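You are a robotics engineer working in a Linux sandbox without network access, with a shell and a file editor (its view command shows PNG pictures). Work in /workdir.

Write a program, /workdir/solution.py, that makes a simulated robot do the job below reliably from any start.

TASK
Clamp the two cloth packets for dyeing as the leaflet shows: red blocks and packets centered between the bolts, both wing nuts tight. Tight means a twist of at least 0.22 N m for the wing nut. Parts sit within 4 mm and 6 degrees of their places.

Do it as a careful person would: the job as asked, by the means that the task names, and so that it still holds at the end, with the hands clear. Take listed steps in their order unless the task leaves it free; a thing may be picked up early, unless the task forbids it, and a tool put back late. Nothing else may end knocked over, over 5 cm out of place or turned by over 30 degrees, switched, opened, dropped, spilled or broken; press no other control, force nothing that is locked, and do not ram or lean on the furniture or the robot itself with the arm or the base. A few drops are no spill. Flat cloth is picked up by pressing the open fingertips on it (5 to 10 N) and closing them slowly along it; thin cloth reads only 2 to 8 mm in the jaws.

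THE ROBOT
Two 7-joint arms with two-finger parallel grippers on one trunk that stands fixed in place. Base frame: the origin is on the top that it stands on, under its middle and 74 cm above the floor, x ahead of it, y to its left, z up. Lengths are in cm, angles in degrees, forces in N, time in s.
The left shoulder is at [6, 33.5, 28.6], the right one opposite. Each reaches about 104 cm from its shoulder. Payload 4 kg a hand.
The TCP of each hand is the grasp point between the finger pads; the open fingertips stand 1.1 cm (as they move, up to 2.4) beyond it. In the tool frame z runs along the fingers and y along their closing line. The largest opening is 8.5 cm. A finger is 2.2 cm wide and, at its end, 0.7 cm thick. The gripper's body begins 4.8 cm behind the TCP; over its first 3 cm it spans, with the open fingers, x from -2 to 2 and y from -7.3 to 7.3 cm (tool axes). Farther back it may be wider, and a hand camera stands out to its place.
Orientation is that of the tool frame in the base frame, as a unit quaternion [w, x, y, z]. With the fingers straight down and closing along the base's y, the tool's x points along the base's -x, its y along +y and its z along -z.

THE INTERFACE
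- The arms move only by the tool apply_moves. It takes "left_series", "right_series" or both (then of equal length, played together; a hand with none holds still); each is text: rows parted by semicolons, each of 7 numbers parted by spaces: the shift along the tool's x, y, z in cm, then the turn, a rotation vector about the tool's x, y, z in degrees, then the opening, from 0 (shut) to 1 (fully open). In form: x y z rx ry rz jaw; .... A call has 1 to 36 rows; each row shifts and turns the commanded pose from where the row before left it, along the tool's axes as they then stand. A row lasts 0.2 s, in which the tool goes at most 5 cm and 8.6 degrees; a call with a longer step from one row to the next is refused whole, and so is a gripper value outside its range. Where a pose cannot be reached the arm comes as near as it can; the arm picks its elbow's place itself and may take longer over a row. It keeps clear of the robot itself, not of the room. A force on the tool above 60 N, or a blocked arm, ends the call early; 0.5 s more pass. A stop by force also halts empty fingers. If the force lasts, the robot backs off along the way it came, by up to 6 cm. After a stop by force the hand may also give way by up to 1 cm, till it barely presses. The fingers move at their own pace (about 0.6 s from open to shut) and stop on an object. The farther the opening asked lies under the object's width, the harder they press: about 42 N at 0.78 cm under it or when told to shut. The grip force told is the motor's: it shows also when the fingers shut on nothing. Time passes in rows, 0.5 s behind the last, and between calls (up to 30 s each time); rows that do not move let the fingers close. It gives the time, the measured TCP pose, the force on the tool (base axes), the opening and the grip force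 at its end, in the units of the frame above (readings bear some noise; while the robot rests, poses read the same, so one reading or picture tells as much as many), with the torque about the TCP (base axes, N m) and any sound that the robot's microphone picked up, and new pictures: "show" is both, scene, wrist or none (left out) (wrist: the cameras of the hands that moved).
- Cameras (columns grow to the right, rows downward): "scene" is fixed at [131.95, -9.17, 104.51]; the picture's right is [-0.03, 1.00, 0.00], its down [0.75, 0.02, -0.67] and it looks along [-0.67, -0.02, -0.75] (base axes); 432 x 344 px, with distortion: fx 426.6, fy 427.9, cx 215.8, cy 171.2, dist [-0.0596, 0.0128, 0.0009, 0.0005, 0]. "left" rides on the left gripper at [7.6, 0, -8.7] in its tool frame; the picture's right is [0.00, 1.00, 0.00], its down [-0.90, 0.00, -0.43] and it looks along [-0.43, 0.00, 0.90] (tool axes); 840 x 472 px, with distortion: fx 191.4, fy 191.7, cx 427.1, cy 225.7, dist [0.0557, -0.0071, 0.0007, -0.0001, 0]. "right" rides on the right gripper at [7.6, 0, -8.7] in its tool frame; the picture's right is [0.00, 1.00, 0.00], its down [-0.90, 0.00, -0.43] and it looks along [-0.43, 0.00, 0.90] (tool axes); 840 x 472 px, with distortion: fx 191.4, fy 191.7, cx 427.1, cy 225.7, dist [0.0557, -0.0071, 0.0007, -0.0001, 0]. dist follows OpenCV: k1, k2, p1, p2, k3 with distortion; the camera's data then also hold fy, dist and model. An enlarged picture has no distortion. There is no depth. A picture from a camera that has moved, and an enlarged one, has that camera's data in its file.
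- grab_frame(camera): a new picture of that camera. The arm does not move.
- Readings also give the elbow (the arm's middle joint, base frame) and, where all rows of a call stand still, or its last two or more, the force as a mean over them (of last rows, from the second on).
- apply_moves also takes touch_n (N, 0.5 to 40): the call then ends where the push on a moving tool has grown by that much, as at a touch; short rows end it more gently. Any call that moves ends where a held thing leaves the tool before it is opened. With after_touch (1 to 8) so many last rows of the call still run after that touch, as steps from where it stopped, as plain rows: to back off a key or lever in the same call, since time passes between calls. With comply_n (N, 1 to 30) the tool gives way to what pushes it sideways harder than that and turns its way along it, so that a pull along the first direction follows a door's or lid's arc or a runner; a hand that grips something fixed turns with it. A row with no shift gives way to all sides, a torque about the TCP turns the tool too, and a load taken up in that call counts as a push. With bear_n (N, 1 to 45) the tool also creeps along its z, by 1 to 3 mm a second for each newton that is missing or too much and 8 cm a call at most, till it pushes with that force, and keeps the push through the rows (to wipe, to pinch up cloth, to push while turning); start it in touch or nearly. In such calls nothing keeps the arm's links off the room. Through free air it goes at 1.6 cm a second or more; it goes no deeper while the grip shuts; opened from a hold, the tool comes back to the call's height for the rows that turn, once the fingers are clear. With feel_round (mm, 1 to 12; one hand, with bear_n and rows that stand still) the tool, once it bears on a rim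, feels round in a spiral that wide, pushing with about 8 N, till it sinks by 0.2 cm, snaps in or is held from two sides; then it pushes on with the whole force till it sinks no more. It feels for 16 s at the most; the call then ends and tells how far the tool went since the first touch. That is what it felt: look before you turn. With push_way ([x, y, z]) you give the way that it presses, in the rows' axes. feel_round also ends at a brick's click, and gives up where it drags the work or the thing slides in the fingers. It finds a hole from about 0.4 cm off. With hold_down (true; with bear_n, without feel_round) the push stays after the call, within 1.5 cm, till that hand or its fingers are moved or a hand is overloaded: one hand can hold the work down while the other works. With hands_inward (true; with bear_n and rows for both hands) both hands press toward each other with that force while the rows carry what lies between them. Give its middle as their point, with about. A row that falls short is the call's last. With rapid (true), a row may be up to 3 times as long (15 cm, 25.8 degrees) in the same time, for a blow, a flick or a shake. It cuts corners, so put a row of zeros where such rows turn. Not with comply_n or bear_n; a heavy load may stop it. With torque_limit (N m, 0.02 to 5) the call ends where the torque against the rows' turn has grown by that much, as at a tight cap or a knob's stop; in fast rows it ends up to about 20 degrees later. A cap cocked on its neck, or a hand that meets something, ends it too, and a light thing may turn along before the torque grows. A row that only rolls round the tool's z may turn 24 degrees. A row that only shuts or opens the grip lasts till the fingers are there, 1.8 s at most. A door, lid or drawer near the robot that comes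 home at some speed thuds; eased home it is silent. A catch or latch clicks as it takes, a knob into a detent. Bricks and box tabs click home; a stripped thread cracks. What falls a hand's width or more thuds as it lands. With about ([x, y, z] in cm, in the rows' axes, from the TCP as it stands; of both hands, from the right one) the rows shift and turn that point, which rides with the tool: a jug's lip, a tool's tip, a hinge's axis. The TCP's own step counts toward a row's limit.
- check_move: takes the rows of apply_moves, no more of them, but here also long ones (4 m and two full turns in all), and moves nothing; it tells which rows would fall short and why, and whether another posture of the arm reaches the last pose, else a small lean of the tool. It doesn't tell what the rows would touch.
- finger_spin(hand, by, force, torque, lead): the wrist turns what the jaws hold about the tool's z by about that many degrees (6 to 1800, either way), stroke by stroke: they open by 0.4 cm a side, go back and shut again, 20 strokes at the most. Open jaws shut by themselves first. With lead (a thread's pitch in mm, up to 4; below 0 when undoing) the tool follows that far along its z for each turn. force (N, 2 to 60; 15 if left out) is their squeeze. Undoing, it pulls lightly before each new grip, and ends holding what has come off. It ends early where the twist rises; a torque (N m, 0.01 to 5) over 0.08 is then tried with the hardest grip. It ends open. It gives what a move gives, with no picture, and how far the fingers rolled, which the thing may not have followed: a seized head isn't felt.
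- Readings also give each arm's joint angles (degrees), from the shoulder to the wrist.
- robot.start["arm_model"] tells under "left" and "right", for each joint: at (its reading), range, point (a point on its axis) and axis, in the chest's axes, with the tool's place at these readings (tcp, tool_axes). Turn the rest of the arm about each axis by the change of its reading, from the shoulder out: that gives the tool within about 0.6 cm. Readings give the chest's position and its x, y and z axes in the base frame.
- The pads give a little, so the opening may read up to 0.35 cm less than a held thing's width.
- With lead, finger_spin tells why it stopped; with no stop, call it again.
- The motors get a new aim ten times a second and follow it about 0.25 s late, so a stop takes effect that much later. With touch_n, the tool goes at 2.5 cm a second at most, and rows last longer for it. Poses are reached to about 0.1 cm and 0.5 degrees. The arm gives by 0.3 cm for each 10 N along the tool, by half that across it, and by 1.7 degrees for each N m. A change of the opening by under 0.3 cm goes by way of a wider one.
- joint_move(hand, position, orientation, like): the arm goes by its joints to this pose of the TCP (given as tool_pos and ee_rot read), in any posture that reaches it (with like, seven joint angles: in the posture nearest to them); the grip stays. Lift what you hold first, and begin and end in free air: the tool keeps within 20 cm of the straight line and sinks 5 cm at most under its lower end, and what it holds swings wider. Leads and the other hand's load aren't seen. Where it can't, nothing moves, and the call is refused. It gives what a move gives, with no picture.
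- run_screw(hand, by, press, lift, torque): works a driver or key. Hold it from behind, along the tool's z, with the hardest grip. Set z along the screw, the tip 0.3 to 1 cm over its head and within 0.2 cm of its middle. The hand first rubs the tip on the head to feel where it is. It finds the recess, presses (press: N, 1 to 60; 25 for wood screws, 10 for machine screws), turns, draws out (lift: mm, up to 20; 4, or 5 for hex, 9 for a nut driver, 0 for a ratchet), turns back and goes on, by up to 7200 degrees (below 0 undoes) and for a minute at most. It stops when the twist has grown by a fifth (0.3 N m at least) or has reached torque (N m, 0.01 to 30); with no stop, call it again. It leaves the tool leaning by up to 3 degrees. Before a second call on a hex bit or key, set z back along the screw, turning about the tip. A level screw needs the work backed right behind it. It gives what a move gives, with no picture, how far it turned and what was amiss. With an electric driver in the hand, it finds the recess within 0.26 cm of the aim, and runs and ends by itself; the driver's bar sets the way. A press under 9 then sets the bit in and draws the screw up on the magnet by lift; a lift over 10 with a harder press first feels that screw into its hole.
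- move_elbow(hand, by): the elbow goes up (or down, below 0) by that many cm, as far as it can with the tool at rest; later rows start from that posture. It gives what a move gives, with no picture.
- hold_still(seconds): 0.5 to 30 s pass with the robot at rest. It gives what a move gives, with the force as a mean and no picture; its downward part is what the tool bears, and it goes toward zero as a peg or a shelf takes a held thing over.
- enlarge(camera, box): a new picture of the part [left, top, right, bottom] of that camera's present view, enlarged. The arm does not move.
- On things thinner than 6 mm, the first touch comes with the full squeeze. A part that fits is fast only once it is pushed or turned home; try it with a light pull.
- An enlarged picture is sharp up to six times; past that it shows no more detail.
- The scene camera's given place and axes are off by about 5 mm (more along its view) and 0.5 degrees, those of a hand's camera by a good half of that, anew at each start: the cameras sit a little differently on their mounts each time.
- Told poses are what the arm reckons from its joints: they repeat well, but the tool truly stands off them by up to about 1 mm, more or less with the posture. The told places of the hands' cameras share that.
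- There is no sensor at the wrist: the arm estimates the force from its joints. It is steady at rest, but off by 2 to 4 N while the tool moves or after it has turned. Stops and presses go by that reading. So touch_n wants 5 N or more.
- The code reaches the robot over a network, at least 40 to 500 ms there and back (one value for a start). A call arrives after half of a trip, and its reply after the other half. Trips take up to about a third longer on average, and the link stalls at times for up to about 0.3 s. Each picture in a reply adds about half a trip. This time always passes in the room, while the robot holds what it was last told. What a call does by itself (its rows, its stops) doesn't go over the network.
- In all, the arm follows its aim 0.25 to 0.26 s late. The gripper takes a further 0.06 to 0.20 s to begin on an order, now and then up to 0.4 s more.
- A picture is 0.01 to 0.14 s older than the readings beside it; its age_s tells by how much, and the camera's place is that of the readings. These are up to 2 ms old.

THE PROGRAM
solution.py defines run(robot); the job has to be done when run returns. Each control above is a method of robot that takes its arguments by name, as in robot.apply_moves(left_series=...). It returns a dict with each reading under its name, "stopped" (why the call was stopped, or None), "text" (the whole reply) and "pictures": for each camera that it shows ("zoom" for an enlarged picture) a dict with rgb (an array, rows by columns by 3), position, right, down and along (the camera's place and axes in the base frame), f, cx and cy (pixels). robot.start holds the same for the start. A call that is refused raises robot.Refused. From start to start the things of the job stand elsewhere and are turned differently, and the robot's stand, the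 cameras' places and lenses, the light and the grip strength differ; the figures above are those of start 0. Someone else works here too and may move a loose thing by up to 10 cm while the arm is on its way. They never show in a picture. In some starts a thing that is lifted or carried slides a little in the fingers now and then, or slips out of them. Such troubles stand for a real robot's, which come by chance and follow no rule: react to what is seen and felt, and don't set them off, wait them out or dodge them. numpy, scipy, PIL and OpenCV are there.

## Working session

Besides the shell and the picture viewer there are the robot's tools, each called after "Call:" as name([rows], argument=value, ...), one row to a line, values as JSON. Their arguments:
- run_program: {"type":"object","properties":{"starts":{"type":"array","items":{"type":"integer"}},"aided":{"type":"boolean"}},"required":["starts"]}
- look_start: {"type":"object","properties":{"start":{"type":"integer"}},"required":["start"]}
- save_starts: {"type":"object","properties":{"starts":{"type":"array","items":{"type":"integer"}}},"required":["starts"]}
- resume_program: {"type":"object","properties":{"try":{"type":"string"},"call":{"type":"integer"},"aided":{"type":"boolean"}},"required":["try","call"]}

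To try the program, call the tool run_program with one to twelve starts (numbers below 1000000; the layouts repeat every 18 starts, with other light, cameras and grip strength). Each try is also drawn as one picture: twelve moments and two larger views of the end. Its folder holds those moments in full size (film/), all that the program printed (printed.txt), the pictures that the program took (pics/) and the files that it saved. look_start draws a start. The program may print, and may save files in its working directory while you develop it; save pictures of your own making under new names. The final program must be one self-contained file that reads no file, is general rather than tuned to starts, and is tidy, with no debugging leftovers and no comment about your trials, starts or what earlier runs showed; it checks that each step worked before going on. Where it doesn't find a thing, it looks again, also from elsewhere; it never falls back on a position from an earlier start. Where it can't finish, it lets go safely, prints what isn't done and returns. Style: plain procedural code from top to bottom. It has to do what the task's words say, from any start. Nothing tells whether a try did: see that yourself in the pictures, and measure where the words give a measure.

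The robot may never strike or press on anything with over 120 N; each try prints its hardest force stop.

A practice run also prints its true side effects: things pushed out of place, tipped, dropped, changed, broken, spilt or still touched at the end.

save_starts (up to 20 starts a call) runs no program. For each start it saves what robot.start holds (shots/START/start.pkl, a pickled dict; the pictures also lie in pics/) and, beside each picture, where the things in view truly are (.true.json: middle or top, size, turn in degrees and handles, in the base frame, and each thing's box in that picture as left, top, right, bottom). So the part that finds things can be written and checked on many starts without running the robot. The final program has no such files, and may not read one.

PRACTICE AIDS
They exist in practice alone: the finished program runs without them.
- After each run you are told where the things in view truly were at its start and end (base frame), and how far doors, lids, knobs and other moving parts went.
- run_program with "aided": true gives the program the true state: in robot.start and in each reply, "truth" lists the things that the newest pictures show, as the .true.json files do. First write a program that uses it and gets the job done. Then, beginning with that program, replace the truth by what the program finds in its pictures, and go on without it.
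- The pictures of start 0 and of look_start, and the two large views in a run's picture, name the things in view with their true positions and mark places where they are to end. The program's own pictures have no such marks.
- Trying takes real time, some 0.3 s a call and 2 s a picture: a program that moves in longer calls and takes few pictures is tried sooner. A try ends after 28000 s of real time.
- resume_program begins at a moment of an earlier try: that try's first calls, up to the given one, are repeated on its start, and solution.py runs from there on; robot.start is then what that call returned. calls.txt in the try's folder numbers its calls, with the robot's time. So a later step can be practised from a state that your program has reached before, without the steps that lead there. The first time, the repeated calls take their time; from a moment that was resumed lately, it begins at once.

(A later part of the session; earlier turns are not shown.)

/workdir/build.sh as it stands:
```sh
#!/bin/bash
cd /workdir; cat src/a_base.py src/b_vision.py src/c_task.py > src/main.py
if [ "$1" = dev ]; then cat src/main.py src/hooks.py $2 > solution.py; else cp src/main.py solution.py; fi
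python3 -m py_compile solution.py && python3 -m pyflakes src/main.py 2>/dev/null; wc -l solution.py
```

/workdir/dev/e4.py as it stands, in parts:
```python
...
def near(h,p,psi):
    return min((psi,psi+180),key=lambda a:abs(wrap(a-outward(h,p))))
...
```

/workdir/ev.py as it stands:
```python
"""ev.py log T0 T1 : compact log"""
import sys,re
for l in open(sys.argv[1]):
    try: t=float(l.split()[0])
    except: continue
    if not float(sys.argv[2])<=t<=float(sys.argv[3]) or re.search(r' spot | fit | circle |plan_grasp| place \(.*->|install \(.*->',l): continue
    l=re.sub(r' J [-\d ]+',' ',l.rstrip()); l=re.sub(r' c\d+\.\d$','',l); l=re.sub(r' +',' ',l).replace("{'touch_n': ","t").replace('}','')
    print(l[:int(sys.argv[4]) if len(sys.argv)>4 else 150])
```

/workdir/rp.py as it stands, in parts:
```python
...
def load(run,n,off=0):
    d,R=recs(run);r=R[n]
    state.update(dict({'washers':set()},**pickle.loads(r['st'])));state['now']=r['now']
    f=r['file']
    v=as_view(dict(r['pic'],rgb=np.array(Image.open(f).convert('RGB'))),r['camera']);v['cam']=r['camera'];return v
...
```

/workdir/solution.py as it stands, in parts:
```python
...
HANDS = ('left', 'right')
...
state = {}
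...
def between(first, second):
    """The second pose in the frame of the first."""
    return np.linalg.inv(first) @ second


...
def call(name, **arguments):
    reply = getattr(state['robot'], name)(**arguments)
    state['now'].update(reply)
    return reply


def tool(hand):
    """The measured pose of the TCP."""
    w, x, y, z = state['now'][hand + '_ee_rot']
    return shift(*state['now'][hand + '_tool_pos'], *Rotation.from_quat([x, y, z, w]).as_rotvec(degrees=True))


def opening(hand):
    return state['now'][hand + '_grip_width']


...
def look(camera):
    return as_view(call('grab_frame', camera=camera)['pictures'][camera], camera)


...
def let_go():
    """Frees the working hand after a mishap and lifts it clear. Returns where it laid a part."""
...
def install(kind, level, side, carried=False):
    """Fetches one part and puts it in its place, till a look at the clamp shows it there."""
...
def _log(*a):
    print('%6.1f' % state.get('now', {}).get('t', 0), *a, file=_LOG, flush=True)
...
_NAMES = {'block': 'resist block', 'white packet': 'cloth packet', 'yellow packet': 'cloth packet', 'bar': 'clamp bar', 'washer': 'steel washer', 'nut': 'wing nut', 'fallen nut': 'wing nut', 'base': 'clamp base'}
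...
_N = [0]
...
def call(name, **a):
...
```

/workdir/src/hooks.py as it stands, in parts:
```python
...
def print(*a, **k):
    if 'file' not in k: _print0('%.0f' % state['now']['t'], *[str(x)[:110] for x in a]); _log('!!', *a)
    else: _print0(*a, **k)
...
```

```bash
cd /workdir; python3 ev.py runs/025_start374/log.txt 490 525 170 | head -50; grep -n '^2[4-7][0-9] ' runs/025_start374/calls.txt | head -40 | tr '\n' ';' | cut -c1-1500
```

```text
 496.1 #268 l 32 {'bear_n': 4 D[41.45 -2.68 14.44|h-170.7 t0.3] w 1.43 F [-2.3, -1.1, 4.4] Tz -0.33 
 496.1 truth ng nut(41.4 -2.7 12.8 y32.0 t0)
 497.7 #269 l 2 D[41.44 -2.65 14.36|h-170.7 t0.3] w 5.36 F [-3.6, -2.2, 0.8] Tz -0.25 
 497.7 truth ng nut(39.9 8.7 1.9 y-3.0 t90)
 502.3 #270 l 20 D[36.06 2.76 17.96|h-45.5 t0.2] w 5.36 F [0.8, -2.4, -0.1] Tz 0.04 
 502.3 measure (view271 nut [41.42 -2.68 11.70|h44.6 t0.0]) -> None TRUE [39.9, 8.7, 1.9] y-3.0 t90 z0.5
 503.9 #272 l 4 D[43.61 6.55 17.95|h-45.6 t0.2] w 5.36 F [-1.3, -0.6, 1.6] Tz 0.04 
 503.9 fix_base (view273) -> False [47.12 2.94 1.10|h44.6 t0.0] TRUE [47.1, 2.6, 6.4] y44.0 t0 z1.1
 503.9 measure (view274 base [47.12 2.69 1.10|h45.0 t0.0]) -> [46.98 2.52 1.10|h44.6 t0.0] TRUE [47.1, 2.6, 6.4] y44.0 t0 z1.1
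 506.3 #275 l 3 D[43.44 6.13 17.96|h-45.6 t0.2] w 5.36 F [-1.8, -0.6, -0.7] Tz -0.03 
 506.3 measure (view276 base [46.98 2.77 1.10|h45.0 t0.0]) -> [47.17 2.67 1.10|h44.5 t0.0] TRUE [47.1, 2.6, 6.4] y44.0 t0 z1.1
 506.3 fix_base (view276) -> True [47.12 2.64 1.10|h44.6 t0.0] TRUE [47.1, 2.6, 6.4] y44.0 t0 z1.1
 506.3 find_on_clamp (left nut 11.70 -1) -> None 
 509.1 #278 l 4 D[37.07 10.34 17.94|h-35.6 t0.0] w 5.36 F [0.9, -0.9, 0.1] Tz 0.05 
 509.1 measure (view279 nut [41.06 8.71 1.10|h0.0 t0.0]) -> None TRUE [39.9, 8.7, 1.9] y-3.0 t90 z0.5
 509.1 measure (view279 nut [38.76 8.91 1.10|h0.0 t0.0]) -> None TRUE [39.9, 8.7, 1.9] y-3.0 t90 z0.5
 510.7 #280 l 3 D[36.52 9.74 18.00|h-36.6 t0.0] w 5.36 F [-0.2, -0.2, 0.8] Tz 0.14 
 510.7 measure (view281 nut [38.76 9.01 1.10|h0.0 t0.0]) -> None TRUE [39.9, 8.7, 1.9] y-3.0 t90 z0.5
 510.7 measure (view281 nut [40.96 8.71 1.10|h0.0 t0.0]) -> None TRUE [39.9, 8.7, 1.9] y-3.0 t90 z0.5
 514.8 #283 l 11 D[72.51 11.79 17.94|h-18.4 t0.3] w 5.36 F [-0.3, -0.8, 0.2] Tz 0.13 
 514.8 measure (view284 nut [84.46 7.41 0.00|h0.0 t0.0]) -> [84.92 8.31 0.00|h44.2 t0.0] TRUE [52.8, 8.2, 12.0] y-132.0 t0 z11.0
 518.4 #285 l 13 D[84.14 7.96 6.46|h21.9 t30.0] w 3.17 F [-1.6, 0.4, 2.2] Tz 0.03 
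 518.4 measure (view286 nut [84.92 8.31 0.00|h44.2 t0.0]) -> [85.19 8.28 0.00|h44.8 t0.0] TRUE [52.8, 8.2, 12.0] y-132.0 t0 z11.0
 519.4 #287 l 1 D[83.95 7.95 6.01|h21.8 t29.9] w 3.17 F [0.7, -0.4, 1.8] Tz 0.18 
 520.2 #288 l 1 D[83.98 7.98 6.22|h21.3 t29.8] w 3.17 F [-0.2, -0.6, 0.5] Tz 0.12 
 521.0 #289 l 1 D[83.99 7.95 6.19|h21.8 t29.8] w 3.17 F [-1.4, 0.4, -0.8] Tz 0.03 
 523.5 #290 l 9 t8 D[84.00 7.93 3.70|h21.8 t29.7] w 3.17 F [-2.3, -1.2, 3.6] Tz 0.08 stopped in row 9 (left hand): the force on the tool changed by as much as was asked; 
 523.5 !! Trying again: the fingers met something beside the nut
 523.5 == let_go ()
 525.0 #291 l 4 D[84.06 7.90 17.90|h21.8 t29.8] w 3.17 F [-0.8, 0.1, 0.0] Tz 0.05 
 525.0 let_go () -> None 
240:240 449.9 s apply_moves;241:241 451.1 s apply_moves;242:242 452.6 s apply_moves;243:243 453.4 s apply_moves;244:244 457.6 s apply_moves;245:245 457.8 s enlarge;246:246 459.3 s apply_moves;247:247 459.4 s enlarge;248:248 459.7 s grab_frame;249:249 461.7 s apply_moves;250:250 461.8 s enlarge;251:251 464.0 s apply_moves;252:252 464.1 s enlarge;253:253 467.1 s apply_moves;254:254 467.2 s enlarge;255:255 469.7 s apply_moves;256:256 471.1 s apply_moves;257:257 472.3 s apply_moves;258:258 473.3 s apply_moves;259:259 479.9 s apply_moves;260:260 480.0 s enlarge;261:261 482.0 s apply_moves;262:262 482.8 s apply_moves;263:263 483.6 s apply_moves;264:264 484.4 s apply_moves;265:265 485.2 s apply_moves;266:266 486.0 s apply_moves;267:267 489.1 s apply_moves;268:268 496.1 s apply_moves;269:269 497.7 s apply_moves;270:270 502.3 s apply_moves;271:271 502.4 s enlarge;272:272 503.9 s apply_moves;273:273 504.1 s enlarge;274:274 504.3 s grab_frame;275:275 506.3 s apply_moves;276:276 506.4 s enlarge;277:277 506.9 s grab_frame;278:278 509.1 s apply_moves;279:279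 509.2 s enlarge;
```

```bash
cd /workdir; cat > mkexp2.py <<'EOF'
"""mkexp2.py exp.py RUN:CALL ... : solution.py that resumes with the state recorded at or before CALL (chosen by robot time)"""
import sys,pickle,glob,base64,os
import numpy as np
f=sys.argv[1]; S={}
s0=pickle.load(open('/workdir/shots/0/start.pkl','rb'))
for a in sys.argv[2:]:
    run,n=a.split(':'); n=int(n)
    d=glob.glob(f'/workdir/runs/{run}*')[0];R=[r for r in pickle.load(open(d+'/rec.pkl','rb')) if r['n']<=n]
    st=pickle.loads(R[-1]['st']); st.setdefault('washers',{1,-1} if st['top']>10.8 else set())
    st['wrist_way']={h:-np.sign(np.dot(s0['arm_model'][h]['axis'][6],s0['arm_model'][h]['tool_axes'][2])) for h in ('left','right')}
    t=[float(l.split()[1]) for l in open(d+'/calls.txt') if l.split()[0]==str(n)][0]
    S[t]=(a,n,st)
os.system('/workdir/build.sh dev >/dev/null')
open('/workdir/solution.py','a').write(f'''
import base64
_S=_pk.loads(base64.b64decode({base64.b64encode(pickle.dumps(S))!r}))
def resume(robot, hand):
    name,n,st=_S[min(_S,key=lambda t: abs(t-robot.start['t']))]
    state.clear(); state.update(st)
    state.update(robot=robot, now=dict(robot.start), working={{hand}}, aim={{}}, jaw={{}}, lens={{}}, held=None)
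    _N[0]=n
    call('hold_still', seconds=0.5)
    for h in HANDS:
        v=look(h); state['lens'][h]=dict(v, in_tool=between(tool(h), v['told']))
        state['aim'][h], state['jaw'][h] = tool(h), opening(h)
    return name
def truth(kind, near):
    T=[t for t in state['now']['truth'] if t['name']==_NAMES[kind]]
    return min(T, key=lambda t: np.linalg.norm(np.array(t['centre'])-near[:3,3]))
'''+open(f).read()+'''
_run0 = experiment
''')
EOF
cat > dev/e2.py <<'EOF'
def experiment(robot):
    resume(robot,'left')
    _log(str(state['nuts']), state['top'])
    install('nut',11.7,-1, carried=True)
    let_go()
EOF
python3 mkexp2.py dev/e2.py 025_start371:234 025_start374:270; tail -c 600 solution.py
```

```text
m={}, jaw={}, lens={}, held=None)
    _N[0]=n
    call('hold_still', seconds=0.5)
    for h in HANDS:
        v=look(h); state['lens'][h]=dict(v, in_tool=between(tool(h), v['told']))
        state['aim'][h], state['jaw'][h] = tool(h), opening(h)
    return name
def truth(kind, near):
    T=[t for t in state['now']['truth'] if t['name']==_NAMES[kind]]
    return min(T, key=lambda t: np.linalg.norm(np.array(t['centre'])-near[:3,3]))
def experiment(robot):
    resume(robot,'left')
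    _log(str(state['nuts']), state['top'])
    install('nut',11.7,-1, carried=True)
    let_go()

_run0 = experiment
```

Call:
resume_program(try="025_start371", call=234, aided=true)

```text
start 371: the program ran to its end; ended at 591 s after 95 calls; force stops 0; side effects: none; picture: runs/028_start371/film.png
truly, at the start (base frame, cm): resist block middle [58.5, -19.0, 1.8], turned 90.0 degrees; cloth packet middle [41.5, -23.0, 1.9], turned 93.0 degrees; cloth packet middle [50.0, -23.0, 1.9], turned 86.0 degrees; resist block middle [57.7, -28.9, 1.8], turned -40.0 degrees; clamp bar middle [62.2, 1.3, 1.9], turned -63.0 degrees; steel washer middle [58.5, 20.0, 2.0], turned 90.0 degrees; steel washer middle [50.5, 20.0, 2.0], turned 90.0 degrees; wing nut middle [58.5, 28.0, 2.2], turned 110.0 degrees; wing nut middle [50.5, 28.0, 2.2], turned 130.0 degrees; clamp base middle [46.5, 0.0, 6.4], turned 90.0 degrees; project board middle [50.5, 0.0, 1.0], turned 90.0 degrees; clamp leaflet middle [17.4, -5.1, 13.3], turned 94.0 degrees
truly, at the end (base frame, cm): resist block middle [46.5, 0.3, 4.0], turned 162.0 degrees; cloth packet middle [46.7, 0.4, 5.4], turned 87.0 degrees; cloth packet middle [46.6, 0.4, 7.0], turned 87.0 degrees; resist block middle [46.6, 0.5, 8.4], turned 47.0 degrees; clamp bar middle [46.5, 0.4, 9.9], turned -93.0 degrees; steel washer middle [46.1, -7.6, 10.8], turned 39.0 degrees; steel washer middle [46.8, 8.4, 10.8], turned 131.0 degrees; wing nut middle [55.4, 28.5, 1.8], turned 76.0 degrees; wing nut middle [46.8, 8.4, 12.0], turned 25.0 degrees; clamp base middle [46.4, 0.4, 6.4], turned 87.0 degrees; project board middle [50.5, 0.0, 1.0], turned 90.0 degrees; yellow t-shirt middle [32.7, 57.1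, 3.2], its own corners (two of the hem, then the upper outer ends) [[40.6, 57.6, 0.1], [33.4, 56.7, 0.1], [27.7, 66.9, 0.1], [38.2, 49.4, 0.1]], the middle of its top edge [24.3, 59.3, 0.5], 20% lying open
497 Trying again: the fallen nut is no longer where it was
504 Trying again: the fallen nut is no longer where it was
511 Trying again: the fallen nut is no longer where it was
518 Trying again: the fallen nut is no longer where it was
525 Trying again: the fallen nut is no longer where it was
532 Trying again: the fallen nut is no longer where it was
539 Trying again: the fallen nut is no longer where it was
546 Trying again: the fallen nut is no longer where it was
553 Trying again: the fallen nut is no longer where it was
560 Trying again: the fallen nut is no longer where it was
568 Trying again: the fallen nut is no longer where it was
575 Trying again: the fallen nut is no longer where it was
582 Trying again: the fallen nut is no longer where it was
589 Trying again: the fallen nut is no longer where it was
run
    try: _run0(robot)
         ~~~~~^^^^^^^
  File "solution.py", line 1395, in experiment
    install('nut',11.7,-1, carried=True)
    ~~~~~~~^^^^^^^^^^^^^^^^^^^^^^^^^^^^^
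  File "solution.py", line 1351, in g
    r = f(*a, **k)
  File "solution.py", line 1087, in install
    raise RuntimeError('the %s could not be put in its place' % kind)
RuntimeError: the nut could not be put in its place
```

Call:
resume_program(try="025_start374", call=270, aided=true)

```text
start 374: the program ran to its end; ended at 633 s after 82 calls; force stops 0; side effects: none; picture: runs/029_start374/film.png
truly, at the start (base frame, cm): resist block middle [43.7, -18.4, 1.8], turned -87.0 degrees; cloth packet middle [27.2, -10.3, 1.9], turned 48.0 degrees; cloth packet middle [33.2, -16.3, 1.9], turned 41.0 degrees; resist block middle [36.4, -25.8, 1.8], turned 45.0 degrees; clamp bar middle [52.8, -5.5, 1.9], turned -138.0 degrees; steel washer middle [69.7, 8.1, 2.0], turned 45.0 degrees; steel washer middle [64.0, 13.8, 2.0], turned 45.0 degrees; wing nut middle [75.3, 13.8, 2.2], turned 65.0 degrees; wing nut middle [71.4, 18.9, 2.2], turned 180.0 degrees; clamp leaflet middle [27.3, 21.5, 13.3], turned 42.0 degrees; clamp base middle [47.0, 2.5, 6.4], turned 45.0 degrees; project board middle [49.9, -0.4, 1.0], turned 45.0 degrees
truly, at the end (base frame, cm): resist block middle [47.1, 2.7, 4.0], turned -59.0 degrees; cloth packet middle [47.1, 2.6, 5.4], turned 44.0 degrees; cloth packet middle [47.1, 2.7, 7.0], turned 44.0 degrees; resist block middle [47.1, 2.6, 8.4], turned 74.0 degrees; clamp bar middle [47.1, 2.7, 9.9], turned -136.0 degrees; steel washer middle [41.3, -2.9, 10.8], turned 43.0 degrees; steel washer middle [52.8, 8.3, 10.8], turned 65.0 degrees; wing nut middle [41.3, -2.9, 12.6], turned -148.0 degrees; wing nut middle [52.8, 8.2, 12.0], turned -132.0 degrees; clamp base middle [47.0, 2.7, 6.4], turned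 44.0 degrees; clamp leaflet middle [27.3, 21.4, 13.3], turned 42.0 degrees; project board middle [49.9, -0.4, 1.0], turned 45.0 degrees
587 Trying again: the fingers did not close well on the fallen nut
```

```bash
cd /workdir; python3 ev.py runs/028_start371/log.txt 0 505 190 | tail -22; echo; python3 ev.py runs/029_start374/log.txt 0 700 190 | grep -v 'measure (view[0-9]* base\|fix_base' | head -120
```

```text
 481.0 measure (view239 nut [46.74 -7.63 11.70|h90.0 t0.0] 0.90) -> None TRUE [46.8, 8.4, 12.0] y25.0 t0 z10.9
 483.7 #240 l 8 D[41.60 0.46 18.00|h-0.5 t0.3] w 1.48 F [-1.9, 0.9, 0.2] Tz -0.12 
 483.7 fix_base (view241) -> True [46.38 0.43 1.10|h87.6 t0.0] TRUE [46.4, 0.4, 6.4] y87.0 t0 z1.1
 486.6 #242 l 8 D[40.62 -2.02 18.01|h-45.6 t0.1] w 1.48 F [-3.0, -0.8, 0.8] Tz -0.06 
 486.6 measure (view243 nut [46.05 -7.57 11.70|h87.6 t0.0] 0.90) -> None TRUE [46.8, 8.4, 12.0] y25.0 t0 z10.9
 489.3 #244 l 8 D[41.24 0.70 18.02|h-2.6 t0.3] w 1.48 F [-1.6, -0.1, -0.8] Tz 0.02 
 489.3 fix_base (view245) -> True [46.39 0.41 1.10|h87.6 t0.0] TRUE [46.4, 0.4, 6.4] y87.0 t0 z1.1
 489.3 find_on_clamp (left nut 11.70 -1) -> None 
 494.2 #247 l 9 D[47.93 30.30 18.08|h-4.8 t0.1] w 1.48 F [-3.0, -0.4, -1.3] Tz -0.09 
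 494.2 measure (view248 fallen nut [55.53 29.64 1.10|h0.0 t0.0]) -> [54.81 28.61 1.10|h166.2 t0.0] TRUE [55.4, 28.5, 1.8] y76.0 t120 z0.6
 496.7 #249 l 6 D[54.76 28.65 6.87|h-14.0 t0.1] w 5.48 F [-0.7, 0.7, 2.1] Tz -0.04 
 496.7 measure (view250 fallen nut [54.81 28.61 1.10|h166.2 t0.0]) -> None TRUE [55.4, 28.5, 1.8] y76.0 t120 z0.6
 496.7 !! Trying again: the fallen nut is no longer where it was
 496.7 == let_go ()
 498.5 #251 l 3 D[54.74 28.60 18.05|h-14.0 t0.2] w 5.48 F [-0.8, 0.2, 0.9] Tz -0.14 
 498.5 let_go () -> None 
 501.4 #253 l 4 D[48.06 29.18 18.07|h-6.3 t0.0] w 5.48 F [-2.3, 1.0, -0.9] Tz -0.09 
 501.4 measure (view254 fallen nut [55.03 27.44 1.10|h0.0 t0.0]) -> [54.82 28.62 1.10|h166.1 t0.0] TRUE [55.4, 28.5, 1.8] y76.0 t120 z0.6
 503.8 #255 l 6 D[54.81 28.66 6.95|h-13.9 t0.2] w 5.48 F [-3.4, 0.4, 1.4] Tz -0.02 
 503.8 measure (view256 fallen nut [54.82 28.62 1.10|h166.1 t0.0]) -> None TRUE [55.4, 28.5, 1.8] y76.0 t120 z0.6
 503.8 !! Trying again: the fallen nut is no longer where it was
 503.8 == let_go ()

 503.4 truth block(47.1 2.6 8.4 y74.0 t0) block(47.1 2.7 4.0 y-59.0 t0) mp bar(47.1 2.7 9.9 y-136.0 t0) ng nut(39.9 8.7 1.9 y-3.0 t90) ng nut(52.8 8.2 12.0 y-132.0 t0) p base(47.1 2.6 6.4 y4
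 503.4 {1: np.float64(10.97746693499686) 12.799999999999999
 503.4 == install (nut 11.70 -1)
 505.6 #274 l 5 D[36.20 2.45 18.01|h-45.6 t0.1] w 5.36 F [-0.3, 0.2, 1.7] Tz -0.03 
 505.6 measure (view275 nut [41.44 -2.98 11.70|h44.6 t0.0] 0.90) -> None TRUE [39.9, 8.7, 1.9] y-3.0 t90 z0.5
 507.3 #276 l 4 D[43.67 6.21 17.98|h-45.4 t0.1] w 5.36 F [-0.5, 0.8, 1.1] Tz 0.07 
 507.3 find_on_clamp (left nut 11.70 -1) -> None 
 510.3 #279 l 4 D[37.23 10.44 18.02|h-35.5 t0.2] w 5.36 F [-0.3, -0.7, -0.2] Tz 0.1 
 510.3 measure (view280 fallen nut [40.96 8.71 1.10|h0.0 t0.0]) -> [39.90 9.34 1.10|h83.4 t0.0] TRUE [39.9, 8.7, 1.9] y-3.0 t90 z0.5
 515.0 #281 l 19 D[39.93 9.42 6.84|h83.5 t0.0] w 5.43 F [-1.5, 1.0, 0.9] Tz 0.03 
 515.0 measure (view282 fallen nut [39.90 9.34 1.10|h83.4 t0.0]) -> [39.90 9.10 1.10|h99.9 t0.0] TRUE [39.9, 8.7, 1.9] y-3.0 t90 z0.5
 516.0 #283 l 1 D[39.95 9.27 6.83|h83.5 t0.1] w 5.43 F [-0.5, -0.3, 3.2] Tz -0.01 
 516.8 #284 l 1 D[39.94 9.29 6.82|h83.5 t0.1] w 5.43 F [-1.3, -0.7, 3.6] Tz -0.05 
 519.2 #285 l 9 t8 D[39.92 9.35 3.37|h83.5 t0.1] w 5.43 F [0.6, -0.2, -2.5] Tz 0.11 
 520.6 #286 l 2 D[39.93 9.34 3.39|h83.1 t0.2] w 3.87 F [0.1, 0.3, -2.8] Tz 0.08 
 520.6 truth ng nut(39.8 8.7 1.9 y-3.0 t90)
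 521.9 #287 l 3 t10 D[39.93 9.30 4.32|h83.1 t0.2] w 3.87 F [-0.3, 0.8, 0.9] Tz -0.09 
 521.9 truth ng nut(39.9 8.7 2.8 y-3.0 t90)
 522.8 #288 l 2 D[39.88 9.29 7.26|h83.1 t0.2] w 3.87 F [2.7, -0.3, 0.0] Tz -0.23 
 522.8 truth ng nut(39.8 8.7 5.7 y-3.0 t90)
 522.8 pick (left fallen nut [39.90 9.34 1.10|h83.4 t0.0] view280) -> D[-0.00 0.00 2.29|h0.0 t0.0] 
 524.2 #289 l 4 D[39.81 9.39 18.03|h83.1 t0.2] w 3.87 F [-0.1, -2.0, 1.2] Tz -0.06 
 524.2 truth ng nut(39.7 8.8 16.5 y-3.0 t90)
 524.2 truth ng nut(39.7 8.7 16.5 y-3.0 t90)
 527.4 #291 l 11 D[32.28 -20.18 17.97|h13.2 t0.2] w 3.87 F [1.2, -0.9, -0.6] Tz 0.06 
 527.4 truth ng nut(31.7 -20.4 16.4 y-73.0 t90)
 531.8 #292 l 15 D[32.37 -20.18 18.01|h13.2 t52.9] w 3.87 F [-0.5, -0.3, 0.5] Tz 0.14 
 531.8 truth ng nut(33.2 -20.0 16.5 y-61.0 t37)
 539.9 #293 l 33 t5 D[32.39 -20.15 17.64|h13.4 t52.7] w 3.87 F [0.5, 1.2, -2.2] Tz -0.16 
 539.9 truth ng nut(33.2 -19.9 16.2 y-61.0 t37)
 541.3 #294 l 2 D[32.39 -20.15 17.63|h13.4 t52.7] w 5.88 F [0.0, 0.0, -2.2] Tz 0.02 ['heard: thud']
 541.3 truth ng nut(30.1 -28.3 1.9 y24.0 t90)
 542.1 #295 l 21 D[32.39 -20.15 17.63|h13.2 t52.8] w 5.88 F [0.0, 0.6, -2.0] Tz -0.06 
 542.1 stand_up (left) -> [33.64 -19.85 1.10|h83.1 t0.0] 
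 546.7 #296 l 20 D[30.04 -13.14 17.96|h-62.5 t0.4] w 5.88 F [1.4, -0.4, -2.0] Tz -0.09 
 550.0 #299 l 4 D[28.15 -20.89 17.94|h-67.6 t0.0] w 5.88 F [1.2, 0.8, -1.2] Tz -0.21 
 550.0 measure (view300 fallen nut [31.16 -27.89 1.10|h0.0 t0.0]) -> [30.42 -28.80 1.10|h-64.9 t0.0] TRUE [30.1, -28.3, 1.9] y24.0 t90 z0.5
 552.2 #301 l 6 D[30.45 -28.85 6.87|h-64.8 t0.1] w 5.49 F [0.1, 1.1, -1.8] Tz -0.13 
 552.2 measure (view302 fallen nut [30.42 -28.80 1.10|h-64.9 t0.0]) -> [30.31 -28.62 1.10|h-78.6 t0.0] TRUE [30.1, -28.3, 1.9] y24.0 t90 z0.5
 554.9 #303 l 9 t8 D[30.47 -28.84 3.27|h-64.8 t0.1] w 5.49 F [-0.5, -0.3, 1.7] Tz -0.05 
 556.1 #304 l 2 D[30.46 -28.86 3.42|h-64.9 t0.2] w 3.87 F [0.6, -0.5, 2.0] Tz -0.01 
 556.1 truth ng nut(30.2 -28.3 1.9 y24.0 t90)
 557.3 #305 l 3 t10 D[30.46 -28.82 4.23|h-64.9 t0.2] w 3.87 F [-1.0, -1.1, -0.4] Tz -0.06 
 557.3 truth ng nut(30.2 -28.2 2.7 y24.0 t90)
 558.2 #306 l 2 D[30.37 -28.81 7.20|h-64.9 t0.1] w 3.87 F [0.8, 0.4, 1.3] Tz -0.1 
 558.2 truth ng nut(30.1 -28.2 5.6 y24.0 t90)
 558.2 pick (left fallen nut [30.42 -28.80 1.10|h-64.9 t0.0] view300) -> D[-0.08 0.00 2.32|h0.0 t0.0] 
 559.7 #307 l 4 D[30.36 -28.77 18.03|h-64.9 t0.2] w 3.87 F [-1.0, -0.1, 0.0] Tz -0.05 
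 559.7 truth ng nut(30.1 -28.2 16.5 y24.0 t90)
 562.8 #309 l 11 D[28.72 -28.97 17.99|h4.8 t0.2] w 3.87 F [0.7, -0.6, 1.0] Tz -0.03 
 562.8 truth ng nut(28.1 -29.0 16.4 y94.0 t90)
 563.8 #310 l 15 D[28.79 -29.03 17.99|h4.9 t10.5] w 3.87 F [-1.4, 0.8, 0.2] Tz 0.0 
 563.8 truth ng nut(28.4 -29.1 16.4 y91.0 t80)
 566.5 #311 l 33 t5 D[28.78 -28.99 17.15|h5.0 t10.3] w 3.87 F [2.0, 0.2, 1.6] Tz -0.03 stopped in row 11 (left hand): the force on the tool changed by as much as was asked; the commanded pos
 566.5 truth ng nut(28.4 -29.0 15.5 y91.0 t80)
 567.9 #312 l 2 D[28.78 -29.00 17.16|h4.9 t10.5] w 5.88 F [1.7, -0.7, 0.8] Tz 0.0 ['heard: thud']
 567.9 truth ng nut(20.8 -26.9 1.9 y111.0 t90)
 568.7 #313 l 23 D[28.71 -29.04 17.14|h5.0 t11.0] w 5.88 F [-0.1, -2.0, 0.1] Tz 0.02 
 568.7 stand_up (left) -> [30.14 -28.85 1.10|h-64.9 t0.0] 
 569.5 #314 l 15 D[28.71 -29.01 17.45|h5.0 t11.0] w 5.88 F [2.0, -0.2, -0.9] Tz -0.08 
 572.3 #317 l 16 D[28.73 -29.01 17.45|h5.1 t11.0] w 5.88 F [1.7, -1.5, -0.1] Tz 0.01 
 572.3 measure (view318 fallen nut [21.26 -27.09 1.10|h0.0 t0.0]) -> [20.14 -27.07 1.10|h-147.5 t0.0] TRUE [20.8, -26.9, 1.9] y111.0 t90 z0.5
 574.0 #319 l 26 D[28.73 -29.01 17.45|h5.0 t11.0] w 5.49 F [1.5, -1.9, -0.2] Tz 0.01 
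 574.0 measure (view320 fallen nut [20.14 -27.07 1.10|h-147.5 t0.0]) -> [20.13 -27.08 1.10|h-147.4 t0.0] TRUE [20.8, -26.9, 1.9] y111.0 t90 z0.5
 577.8 #321 l 15 D[21.77 -27.53 9.04|h-117.1 t10.9] w 5.49 F [0.1, -1.5, 1.0] Tz -0.15 
 579.0 #322 l 3 D[20.69 -27.21 7.45|h-138.3 t11.1] w 5.49 F [-0.2, -2.9, 0.1] Tz -0.18 
 579.8 #323 l 1 D[20.39 -27.04 7.14|h-142.7 t11.3] w 5.49 F [-1.1, -2.5, 1.9] Tz -0.29 
 580.6 #324 l 1 D[20.23 -27.12 7.05|h-145.2 t11.1] w 5.49 F [0.1, -0.6, 1.0] Tz -0.2 
 581.4 #325 l 1 D[20.26 -27.06 6.93|h-146.1 t11.2] w 5.49 F [0.5, -2.5, 1.6] Tz -0.36 
 582.2 #326 l 1 D[20.17 -27.10 6.93|h-146.6 t11.2] w 5.49 F [-2.2, -1.7, 1.6] Tz -0.28 
 584.6 #327 l 9 t8 D[20.28 -27.24 3.65|h-146.7 t11.0] w 5.49 F [0.9, 0.3, 2.0] Tz 0.03 ['the left upper arm leant on something, up to 31 N', 'hardest press of base, trunk or arm so far: 31 N
 586.6 #328 l 2 D[20.30 -27.24 3.72|h-146.8 t11.1] w 0.39 F [0.7, -1.4, 1.3] Tz -0.16 ['the left upper arm leant on something, up to 31 N', 'hardest press of base, trunk or arm so far: 31 N'
 586.6 truth ng nut(22.4 -25.9 2.2 y32.0 t6)
 586.6 !! Trying again: the fingers did not close well on the fallen nut
 586.6 == let_go ()
 588.0 #329 l 2 D[20.26 -27.25 3.72|h-146.9 t11.1] w 1.87 F [1.0, -2.7, 1.4] Tz -0.15 ['the left upper arm leant on something, up to 28 N', 'hardest press of base, trunk or arm so far: 31 N'
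 588.0 truth ng nut(22.4 -25.8 2.2 y33.0 t0)
 590.2 #330 l 4 D[20.23 -27.17 17.53|h-146.7 t11.0] w 1.87 F [-0.1, -1.2, 0.2] Tz 0.0 ['the left upper arm leant on something, up to 27 N', 'hardest press of base, trunk or arm so far: 31 N'
 590.2 let_go () -> None 
 595.0 #332 l 15 D[20.36 -18.55 18.04|h-74.5 t0.2] w 1.87 F [1.7, -0.9, 0.4] Tz 0.16 ['hardest press of base, trunk or arm so far: 31 N']
 595.0 measure (view333 fallen nut [22.46 -25.79 1.10|h0.0 t0.0]) -> None TRUE [22.4, -25.8, 2.2] y33.0 t0 z1.1
 595.0 measure (view333 nut [22.46 -25.79 1.10|h0.0 t0.0]) -> [22.50 -25.81 1.10|h32.7 t0.0] TRUE [22.4, -25.8, 2.2] y33.0 t0 z1.1
 599.7 #334 l 15 D[22.51 -25.72 7.30|h10.3 t0.2] w 3.2 F [3.1, -0.1, -2.0] Tz 0.36 ['hardest press of base, trunk or arm so far: 31 N']
 599.7 measure (view335 nut [22.50 -25.81 1.10|h32.7 t0.0]) -> [22.43 -25.80 1.10|h27.8 t0.0] TRUE [22.4, -25.8, 2.2] y33.0 t0 z1.1
 600.8 #336 l 1 D[22.41 -25.83 7.30|h10.2 t0.3] w 3.2 F [3.3, -0.3, -0.7] Tz 0.29 ['hardest press of base, trunk or arm so far: 31 N']
 601.6 #337 l 1 D[22.54 -25.82 7.17|h10.3 t0.3] w 3.2 F [3.9, 0.7, -2.6] Tz 0.2 ['hardest press of base, trunk or arm so far: 31 N']
 604.0 #338 l 9 t8 D[22.52 -25.77 3.73|h10.2 t0.3] w 3.2 F [-1.3, -0.1, -0.2] Tz 0.06 ['hardest press of base, trunk or arm so far: 31 N']
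 605.4 #339 l 2 D[22.53 -25.78 3.77|h10.2 t0.2] w 1.43 F [-0.5, -0.8, 0.2] Tz 0.06 ['hardest press of base, trunk or arm so far: 31 N']
 605.4 truth ng nut(22.4 -25.8 2.2 y33.0 t1)
 606.6 #340 l 3 t10 D[22.53 -25.78 4.69|h10.2 t0.3] w 1.43 F [-0.1, 1.2, -0.2] Tz 0.01 ['hardest press of base, trunk or arm so far: 31 N']
 606.6 truth ng nut(22.4 -25.7 3.1 y33.0 t1)
 607.6 #341 l 2 D[22.52 -25.77 7.60|h10.2 t0.3] w 1.43 F [-1.0, -0.6, -0.7] Tz -0.04 ['hardest press of base, trunk or arm so far: 31 N']
 607.6 truth ng nut(22.4 -25.8 6.0 y33.0 t1)
 607.6 pick (left nut [22.50 -25.81 1.10|h32.7 t0.0] view333) -> D[-0.03 0.00 2.67|h-22.5 t0.0] 
 607.6 == place (left nut 11.70 -1)
 612.8 #342 l 22 D[40.75 -7.09 15.77|h79.1 t0.2] w 1.43 F [-2.1, 0.9, 2.6] Tz -0.14 ['hardest press of base, trunk or arm so far: 31 N']
 612.8 truth ng nut(40.7 -7.2 14.2 y102.0 t1)
 612.8 measure_held (view343 nut [40.74 -7.12 13.10|h101.6 t0.2]) -> [40.71 -7.24 13.05|h101.7 t0.2] cmd [-0.11 0.05 -0.05 -0. 0. 0.06] TRUE [40.7, -7.2, 14.2] y102.0 t1 z13.1
 612.8 fix_bolt (view343 -1) -> True [47.05 2.63 1.10|h44.6 t0.0] TRUE [47.1, 2.6, 6.4] y44.0 t0 z1.1
 614.9 #344 l 5 D[41.32 -2.77 15.27|h79.1 t0.2] w 1.43 F [-0.5, 0.9, 1.6] Tz -0.06 ['hardest press of base, trunk or arm so far: 31 N']
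 614.9 truth ng nut(41.3 -2.8 13.7 y102.0 t1)
 615.6 #345 l 1 D[41.34 -2.74 15.11|h79.1 t0.3] w 1.43 F [-1.1, -0.7, 0.8] Tz -0.1 ['hardest press of base, trunk or arm so far: 31 N']
 615.6 truth ng nut(41.3 -2.8 13.5 y102.0 t1)
 616.5 #346 l 1 D[41.36 -2.86 15.11|h79.1 t0.3] w 1.43 F [-2.4, 0.3, 1.2] Tz -0.09 ['hardest press of base, trunk or arm so far: 31 N']
 616.5 truth ng nut(41.3 -3.0 13.5 y102.0 t1)
 619.5 #347 l 13 t6 D[41.35 -2.86 14.29|h79.2 t0.0] w 1.43 F [-0.1, 0.6, 0.2] Tz 0.03 stopped in row 12 (left hand): the force on the tool changed by as much as was asked; the commanded pose
 619.5 truth block(47.0 2.7 4.0 y-59.0 t0) block(47.1 2.6 8.5 y74.0 t0) ng nut(41.3 -2.9 12.7 y101.0 t0) p base(47.0 2.7 6.4 y44.0 t0) packet(47.1 2.6 5.4 y44.0 t0) packet(47.1 2.7 7.0 y44.0
 626.5 #348 l 32 {'bear_n': 4 D[41.23 -2.99 14.19|h-170.6 t0.2] w 1.43 F [-1.7, 1.5, 3.6] Tz -0.3 ['hardest press of base, trunk or arm so far: 31 N']
 626.5 truth ng nut(41.3 -2.9 12.6 y-148.0 t0)
 627.7 #349 l 2 D[41.25 -2.98 14.10|h-170.6 t0.3] w 5.36 F [-1.0, -2.2, 1.9] Tz -0.25 ['hardest press of base, trunk or arm so far: 31 N']
 627.7 truth washer(52.8 8.3 10.8 y65.0 t0)
 632.3 #350 l 20 D[36.04 2.45 17.94|h-45.8 t0.3] w 5.36 F [3.3, -0.2, 0.1] Tz 0.04 ['hardest press of base, trunk or arm so far: 31 N']
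 632.3 measure (view351 nut [41.36 -2.99 11.70|h44.6 t0.0] 0.90) -> [41.36 -2.89 11.70|h31.6 t0.0] TRUE [41.3, -2.9, 12.6] y-148.0 t0 z11.5
 632.3 find_on_clamp (left nut 11.70 -1) -> [41.36 -2.89 11.70|h31.6 t0.0] 
 632.3 == let_go ()
 633.4 #352 l 1 D[36.03 2.44 17.93|h-45.8 t0.3] w 5.36 F [2.8, -0.6, 0.8] Tz 0.03 ['hardest press of base, trunk or arm so far: 31 N']
 633.4 let_go () -> None 
```

```bash
cd /workdir; grep -n '#29[0-6] \|#31[0-4] \|#327 ' runs/029_start374/log.txt | cut -c1-260; grep -l 'leant on' runs/*/log.txt; grep -h 'hardest press' runs/02[56]*/log.txt | head -3 | cut -c1-300; ls runs/029_start374 runs/029_start374/film
```

```text
33: 527.4    #291 l 11  D[32.28 -20.18 17.97|h13.2 t0.2] w 3.87 F [1.2, -0.9, -0.6] Tz 0.06 J 72 45 18 64 -13 73 -68  
35: 531.8    #292 l 15  D[32.37 -20.18 18.01|h13.2 t52.9] w 3.87 F [-0.5, -0.3, 0.5] Tz 0.14 J 77 54 -22 72 67 88 -130  
37: 539.9    #293 l 33 {'touch_n': 5} D[32.39 -20.15 17.64|h13.4 t52.7] w 3.87 F [0.5, 1.2, -2.2] Tz -0.16 J 67 61 -45 72 83 101 -134  
39: 541.3    #294 l 2  D[32.39 -20.15 17.63|h13.4 t52.7] w 5.88 F [0.0, 0.0, -2.2] Tz 0.02 J 67 61 -45 72 83 101 -134  ['heard: thud']
41: 542.1    #295 l 21  D[32.39 -20.15 17.63|h13.2 t52.8] w 5.88 F [0.0, 0.6, -2.0] Tz -0.06 J 67 61 -45 72 83 101 -134  
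43: 546.7    #296 l 20  D[30.04 -13.14 17.96|h-62.5 t0.4] w 5.88 F [1.4, -0.4, -2.0] Tz -0.09 J 28 60 -81 81 60 87 -43  
64: 563.8    #310 l 15  D[28.79 -29.03 17.99|h4.9 t10.5] w 3.87 F [-1.4, 0.8, 0.2] Tz 0.0 J 58 64 -63 44 64 93 -101  
66: 566.5    #311 l 33 {'touch_n': 5} D[28.78 -28.99 17.15|h5.0 t10.3] w 3.87 F [2.0, 0.2, 1.6] Tz -0.03 J 57 65 -63 45 64 92 -101 stopped in row 11 (left hand): the force on the tool changed by as much as was asked; the commanded pose now lies on the row's li
68: 567.9    #312 l 2  D[28.78 -29.00 17.16|h4.9 t10.5] w 5.88 F [1.7, -0.7, 0.8] Tz 0.0 J 57 65 -63 45 64 92 -101  ['heard: thud']
70: 568.7    #313 l 23  D[28.71 -29.04 17.14|h5.0 t11.0] w 5.88 F [-0.1, -2.0, 0.1] Tz 0.02 J 57 64 -63 47 64 92 -102  
72: 569.5    #314 l 15  D[28.71 -29.01 17.45|h5.0 t11.0] w 5.88 F [2.0, -0.2, -0.9] Tz -0.08 J 57 64 -63 46 64 92 -102  
87: 584.6    #327 l 9 {'touch_n': 8} D[20.28 -27.24 3.65|h-146.7 t11.0] w 5.49 F [0.9, 0.3, 2.0] Tz 0.03 J 44 82 -83 69 73 78 36  ['the left upper arm leant on something, up to 31 N', 'hardest press of base, trunk or arm so far: 31 N']
runs/029_start374/log.txt
runs/029_start374:
calls.txt
film
film.png
log.txt
pics
printed.txt
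rec.pkl
solution.py

runs/029_start374/film:
00_0s.png
01_23s.png
02_61s.png
03_89s.png
04_112s.png
05_141s.png
06_201s.png
07_254s.png
08_320s.png
09_400s.png
10_552s.png
11_633s.png
```

View /workdir/runs/029_start374/film.png

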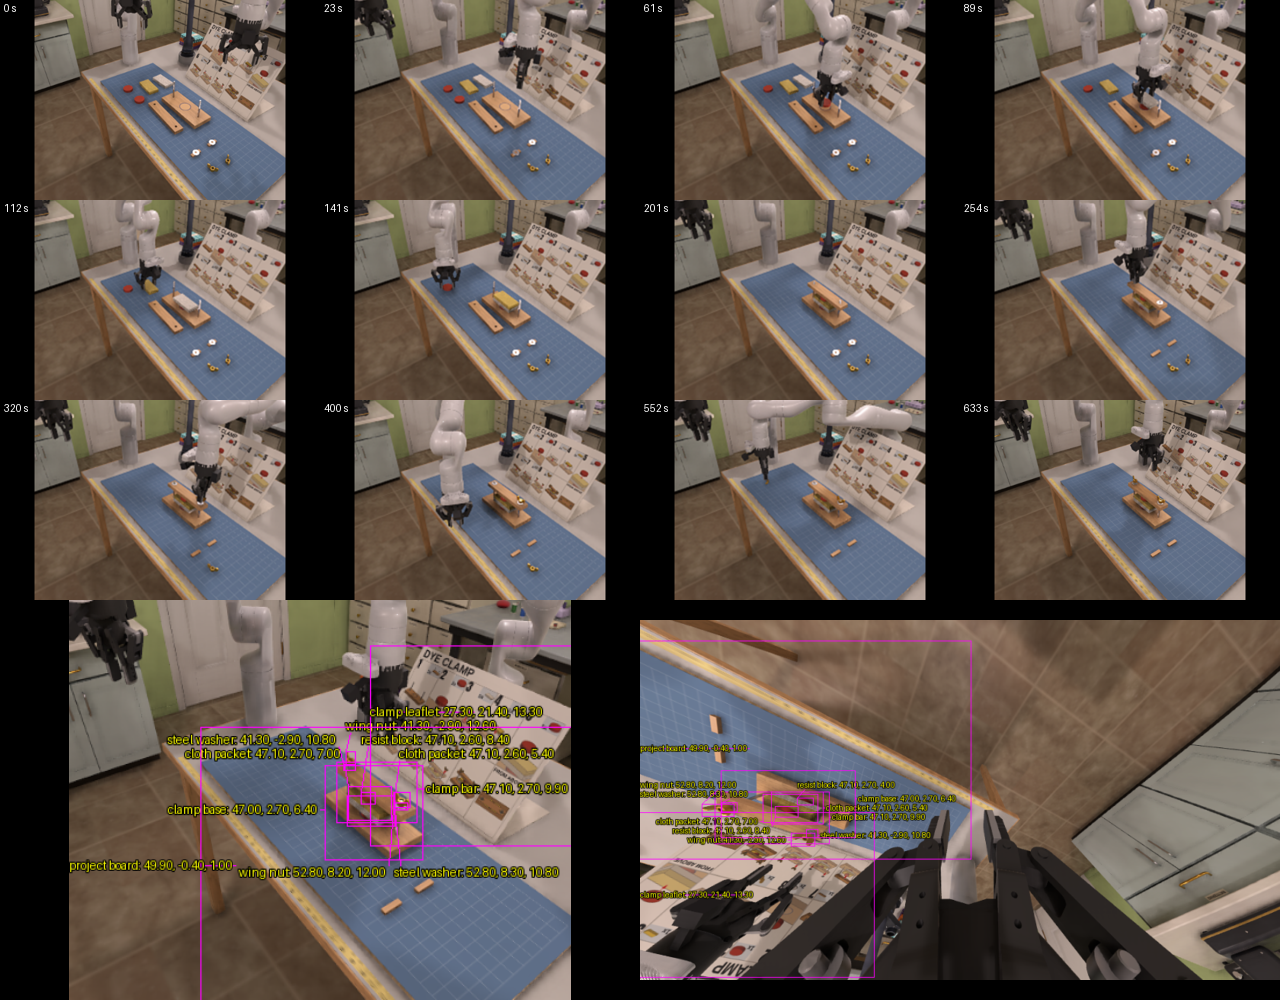

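```bash
cd /workdir; grep -l check_move runs/*/calls.txt | head; for f in $(grep -l check_move runs/*/calls.txt | head -3); do d=$(dirname $f); grep -n -i 'short\|reach' $d/printed.txt $d/log.txt 2>/dev/null | head -5 | cut -c1-400; done
cat > /tmp/short.py <<'EOF'
import re,glob
for f in sorted(glob.glob('/workdir/runs/02[5-7]*/log.txt')):
    prev=None
    for l in open(f):
        try: t=float(l.split()[0])
        except: continue
        m=re.search(r'#(\d+) ([lr]) (\d+) ',l)
        if m and prev is not None and 'stopped' not in l:
            n=int(m.group(3))
            if t-prev < n*0.2+0.3: print(f[14:26], l[:150].rstrip(), 'dt',round(t-prev,1))
        prev=t
EOF
python3 /tmp/short.py | head -20
cat > /tmp/across.py <<'EOF'
import re,glob,numpy as np
for f in sorted(glob.glob('/workdir/runs/02[5-7]*/log.txt')):
    best={'l':(-99,),'r':(-99,)}
    for l in open(f):
        m=re.search(r'#(\d+) ([lr]) (\d+) .*?D\[(\S+) (\S+) (\S+)\|',l)
        if m:
            h=m.group(2); x,y,z=map(float,m.group(4,5,6)); s=1 if h=='l' else -1
            a=-s*np.degrees(np.arctan2(y-s*33.5,x-6))
            if a>best[h][0]: best[h]=(round(a),x,y,z,m.group(1))
    print(f[14:26],best)
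EOF
python3 /tmp/across.py
```

```text
025_start364  954.9    #539 l 14  D[54.38 5.73 29.70|h-1.9 t19.8] w 1.47 F [1.2, -1.8, -1.3] Tz -0.12 J 23 55 -11 25 -0 118 -29 dt 3.0
025_start364 1028.8    #593 l 14  D[54.28 5.53 29.45|h-4.0 t19.5] w 2.99 F [1.3, 0.5, -1.0] Tz -0.15 J 24 54 -9 26 -2 117 -26 dt 1.5
025_start367  711.9    #361 l 14  D[54.46 5.55 29.81|h-0.4 t19.7] w 1.48 F [-1.2, 0.4, 2.0] Tz -0.06 J 22 55 -16 25 3 118 -32 dt 2.9
025_start367  838.5    #449 l 14  D[54.41 5.68 29.05|h-5.3 t19.7] w 3.01 F [1.1, 1.7, -0.7] Tz 0.08 J 23 55 -10 26 -1 117 -25 dt 2.4
025_start368  715.7    #368 l 14  D[54.49 5.70 29.56|h-1.0 t19.9] w 1.48 F [3.2, 1.2, -2.1] Tz 0.08 J 22 55 -16 26 3 118 -31 dt 2.9
025_start368 1003.2    #554 l 14  D[54.34 5.66 29.83|h-2.3 t19.5] w 1.48 F [-1.1, 0.1, -0.3] Tz 0.12 J 24 54 -7 27 -4 117 -27 dt 2.9
025_start370  728.3    #381 l 14  D[54.45 5.86 29.74|h-1.3 t19.8] w 1.49 F [-1.1, -0.9, -0.2] Tz -0.45 J 23 54 -10 26 -2 118 -29 dt 2.8
025_start370  817.1    #445 r 13  D[55.49 -14.69 32.58|h-1.9 t19.2] w 1.49 F [-0.9, 0.0, -3.0] Tz 0.05 J 12 49 -17 32 5 117 -26 dt 2.8
025_start370  886.7    #492 l 14  D[54.43 5.90 29.84|h-1.8 t19.5] w 1.49 F [0.7, -0.4, -1.3] Tz -0.32 J 23 54 -7 26 -4 117 -28 dt 2.9
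026_start380  696.8    #346 r 13  D[55.82 -14.85 32.93|h-0.7 t18.6] w 1.48 F [0.7, -2.7, -2.2] Tz -0.15 J 10 50 -24 32 10 117 -27 dt 2.5
026_start380  770.1    #390 l 14  D[54.15 5.71 30.24|h-0.9 t19.6] w 1.48 F [-0.6, 0.8, -0.1] Tz 0.13 J 22 54 -13 27 0 117 -30 dt 1.4
026_start380  850.0    #441 r 13  D[56.11 -14.84 31.49|h-0.5 t19.8] w 1.48 F [1.1, -0.5, -2.9] Tz -0.1 J 14 50 -12 31 2 118 -23 dt 2.3
026_start380  923.8    #495 l 14  D[54.30 5.74 30.00|h-1.4 t19.3] w 3.01 F [0.6, 0.2, -0.8] Tz -0.22 J 23 54 -8 27 -3 117 -29 dt 2.8
026_start381  674.3    #331 l 16  D[50.84 -0.00 30.99|h-0.3 t19.8] w 1.49 F [-0.1, -0.3, -1.3] Tz -0.1 J 28 54 -16 25 0 118 -38 dt 3.1
026_start381  814.6    #420 l 16  D[50.73 0.13 32.04|h-0.1 t19.2] w 1.49 F [0.6, -0.6, 1.0] Tz -0.07 J 28 52 -10 26 -4 118 -37 dt 1.7
026_start381  952.2    #511 l 16  D[50.71 -0.01 30.98|h-0.5 t19.8] w 3.0 F [0.7, -0.2, -1.8] Tz -0.03 J 27 54 -17 26 2 118 -39 dt 3.4
026_start382  836.5    #424 l 14  D[54.13 5.60 30.18|h-0.8 t19.6] w 1.48 F [0.4, -0.8, -1.8] Tz -0.28 J 23 54 -11 26 -1 118 -30 dt 1.4
026_start382  939.9    #492 l 14  D[54.14 5.72 30.66|h-1.0 t19.3] w 2.99 F [-2.3, -0.4, -0.1] Tz -0.07 J 23 53 -8 27 -4 118 -29 dt 1.4
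026_start385  570.5    #288 l 14  D[54.50 5.83 29.61|h-1.5 t19.9] w 1.5 F [1.4, 0.6, -0.6] Tz 0.15 J 22 54 -11 26 -1 118 -29 dt 2.8
026_start385  634.5    #335 r 13  D[55.95 -14.91 31.74|h-1.2 t19.8] w 1.5 F [-1.2, 1.0, 1.5] Tz -0.1 J 14 50 -9 32 -1 117 -22 dt 1.7
025_start360 {'l': (55, 36.87, -10.86, 15.51, '239'), 'r': (48, 23.69, -13.81, 7.26, '43')}
025_start364 {'l': (48, 50.98, -17.12, 15.33, '266'), 'r': (45, 50.13, 10.37, 17.95, '132')}
025_start365 {'l': (51, 49.83, -20.15, 18.2, '429'), 'r': (52, 32.71, 0.17, 17.86, '241')}
025_start367 {'l': (49, 50.41, -17.18, 15.57, '214'), 'r': (45, 50.14, 10.33, 17.93, '107')}
025_start368 {'l': (48, 50.93, -17.08, 15.44, '230'), 'r': (38, 48.67, -0.75, 17.94, '15')}
025_start369 {'l': (58, 34.29, -11.22, 6.56, '261'), 'r': (48, 27.13, -10.31, 6.83, '50')}
025_start370 {'l': (48, 50.79, -17.08, 15.51, '231'), 'r': (45, 49.96, 10.26, 17.88, '126')}
025_start371 {'l': (46, 43.77, -5.16, 14.98, '147'), 'r': (59, 36.7, 18.18, 17.85, '335')}
025_start372 {'l': (49, 40.85, -7.22, 15.49, '252'), 'r': (49, 21.41, -15.84, 18.0, '38')}
025_start374 {'l': (58, 34.15, -11.42, 6.64, '239'), 'r': (52, 34.33, 3.06, 18.02, '349')}
025_start376 {'l': (50, 50.28, -20.17, 17.94, '490'), 'r': (52, 37.08, 5.93, 7.08, '214')}
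025_start377 {'l': (64, 29.5, -14.09, 6.5, '228'), 'r': (50, 27.06, -8.45, 17.98, '126')}
026_start380 {'l': (49, 50.8, -17.14, 15.53, '215'), 'r': (38, 48.14, -0.53, 18.05, '15')}
026_start381 {'l': (55, 45.41, -22.2, 15.69, '247'), 'r': (45, 44.88, 5.43, 17.98, '108')}
026_start382 {'l': (48, 50.96, -17.19, 15.53, '254'), 'r': (45, 50.19, 10.36, 17.96, '145')}
026_start383 {'l': (51, 49.81, -19.99, 17.94, '351'), 'r': (52, 32.4, 0.2, 18.08, '215')}
026_start385 {'l': (48, 50.97, -17.29, 15.91, '207'), 'r': (45, 50.23, 10.33, 17.99, '107')}
026_start386 {'l': (49, 50.93, -17.37, 15.24, '328'), 'r': (38, 48.51, -0.7, 18.01, '15')}
026_start387 {'l': (50, 40.68, -7.33, 15.37, '206'), 'r': (48, 27.1, -10.19, 6.81, '40')}
026_start388 {'l': (48, 51.28, -17.1, 15.63, '209'), 'r': (45, 50.18, 10.33, 17.94, '106')}
026_start390 {'l': (49, 40.79, -7.23, 15.52, '205'), 'r': (49, 21.55, -15.5, 18.0, '36')}
026_start391 {'l': (50, 40.76, -7.23, 15.67, '221'), 'r': (48, 27.17, -10.22, 6.86, '38')}
026_start393 {'l': (50, 40.67, -7.41, 15.5, '224'), 'r': (54, 23.8, -9.12, 17.95, '42')}
026_start394 {'l': (47, 48.28, -11.12, 13.72, '354'), 'r': (52, 32.47, 0.45, 17.98, '175')}
027_start388 {'l': (48, 51.21, -17.08, 15.74, '228'), 'r': (35, 46.85, -4.8, 18.01, '398')}
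```

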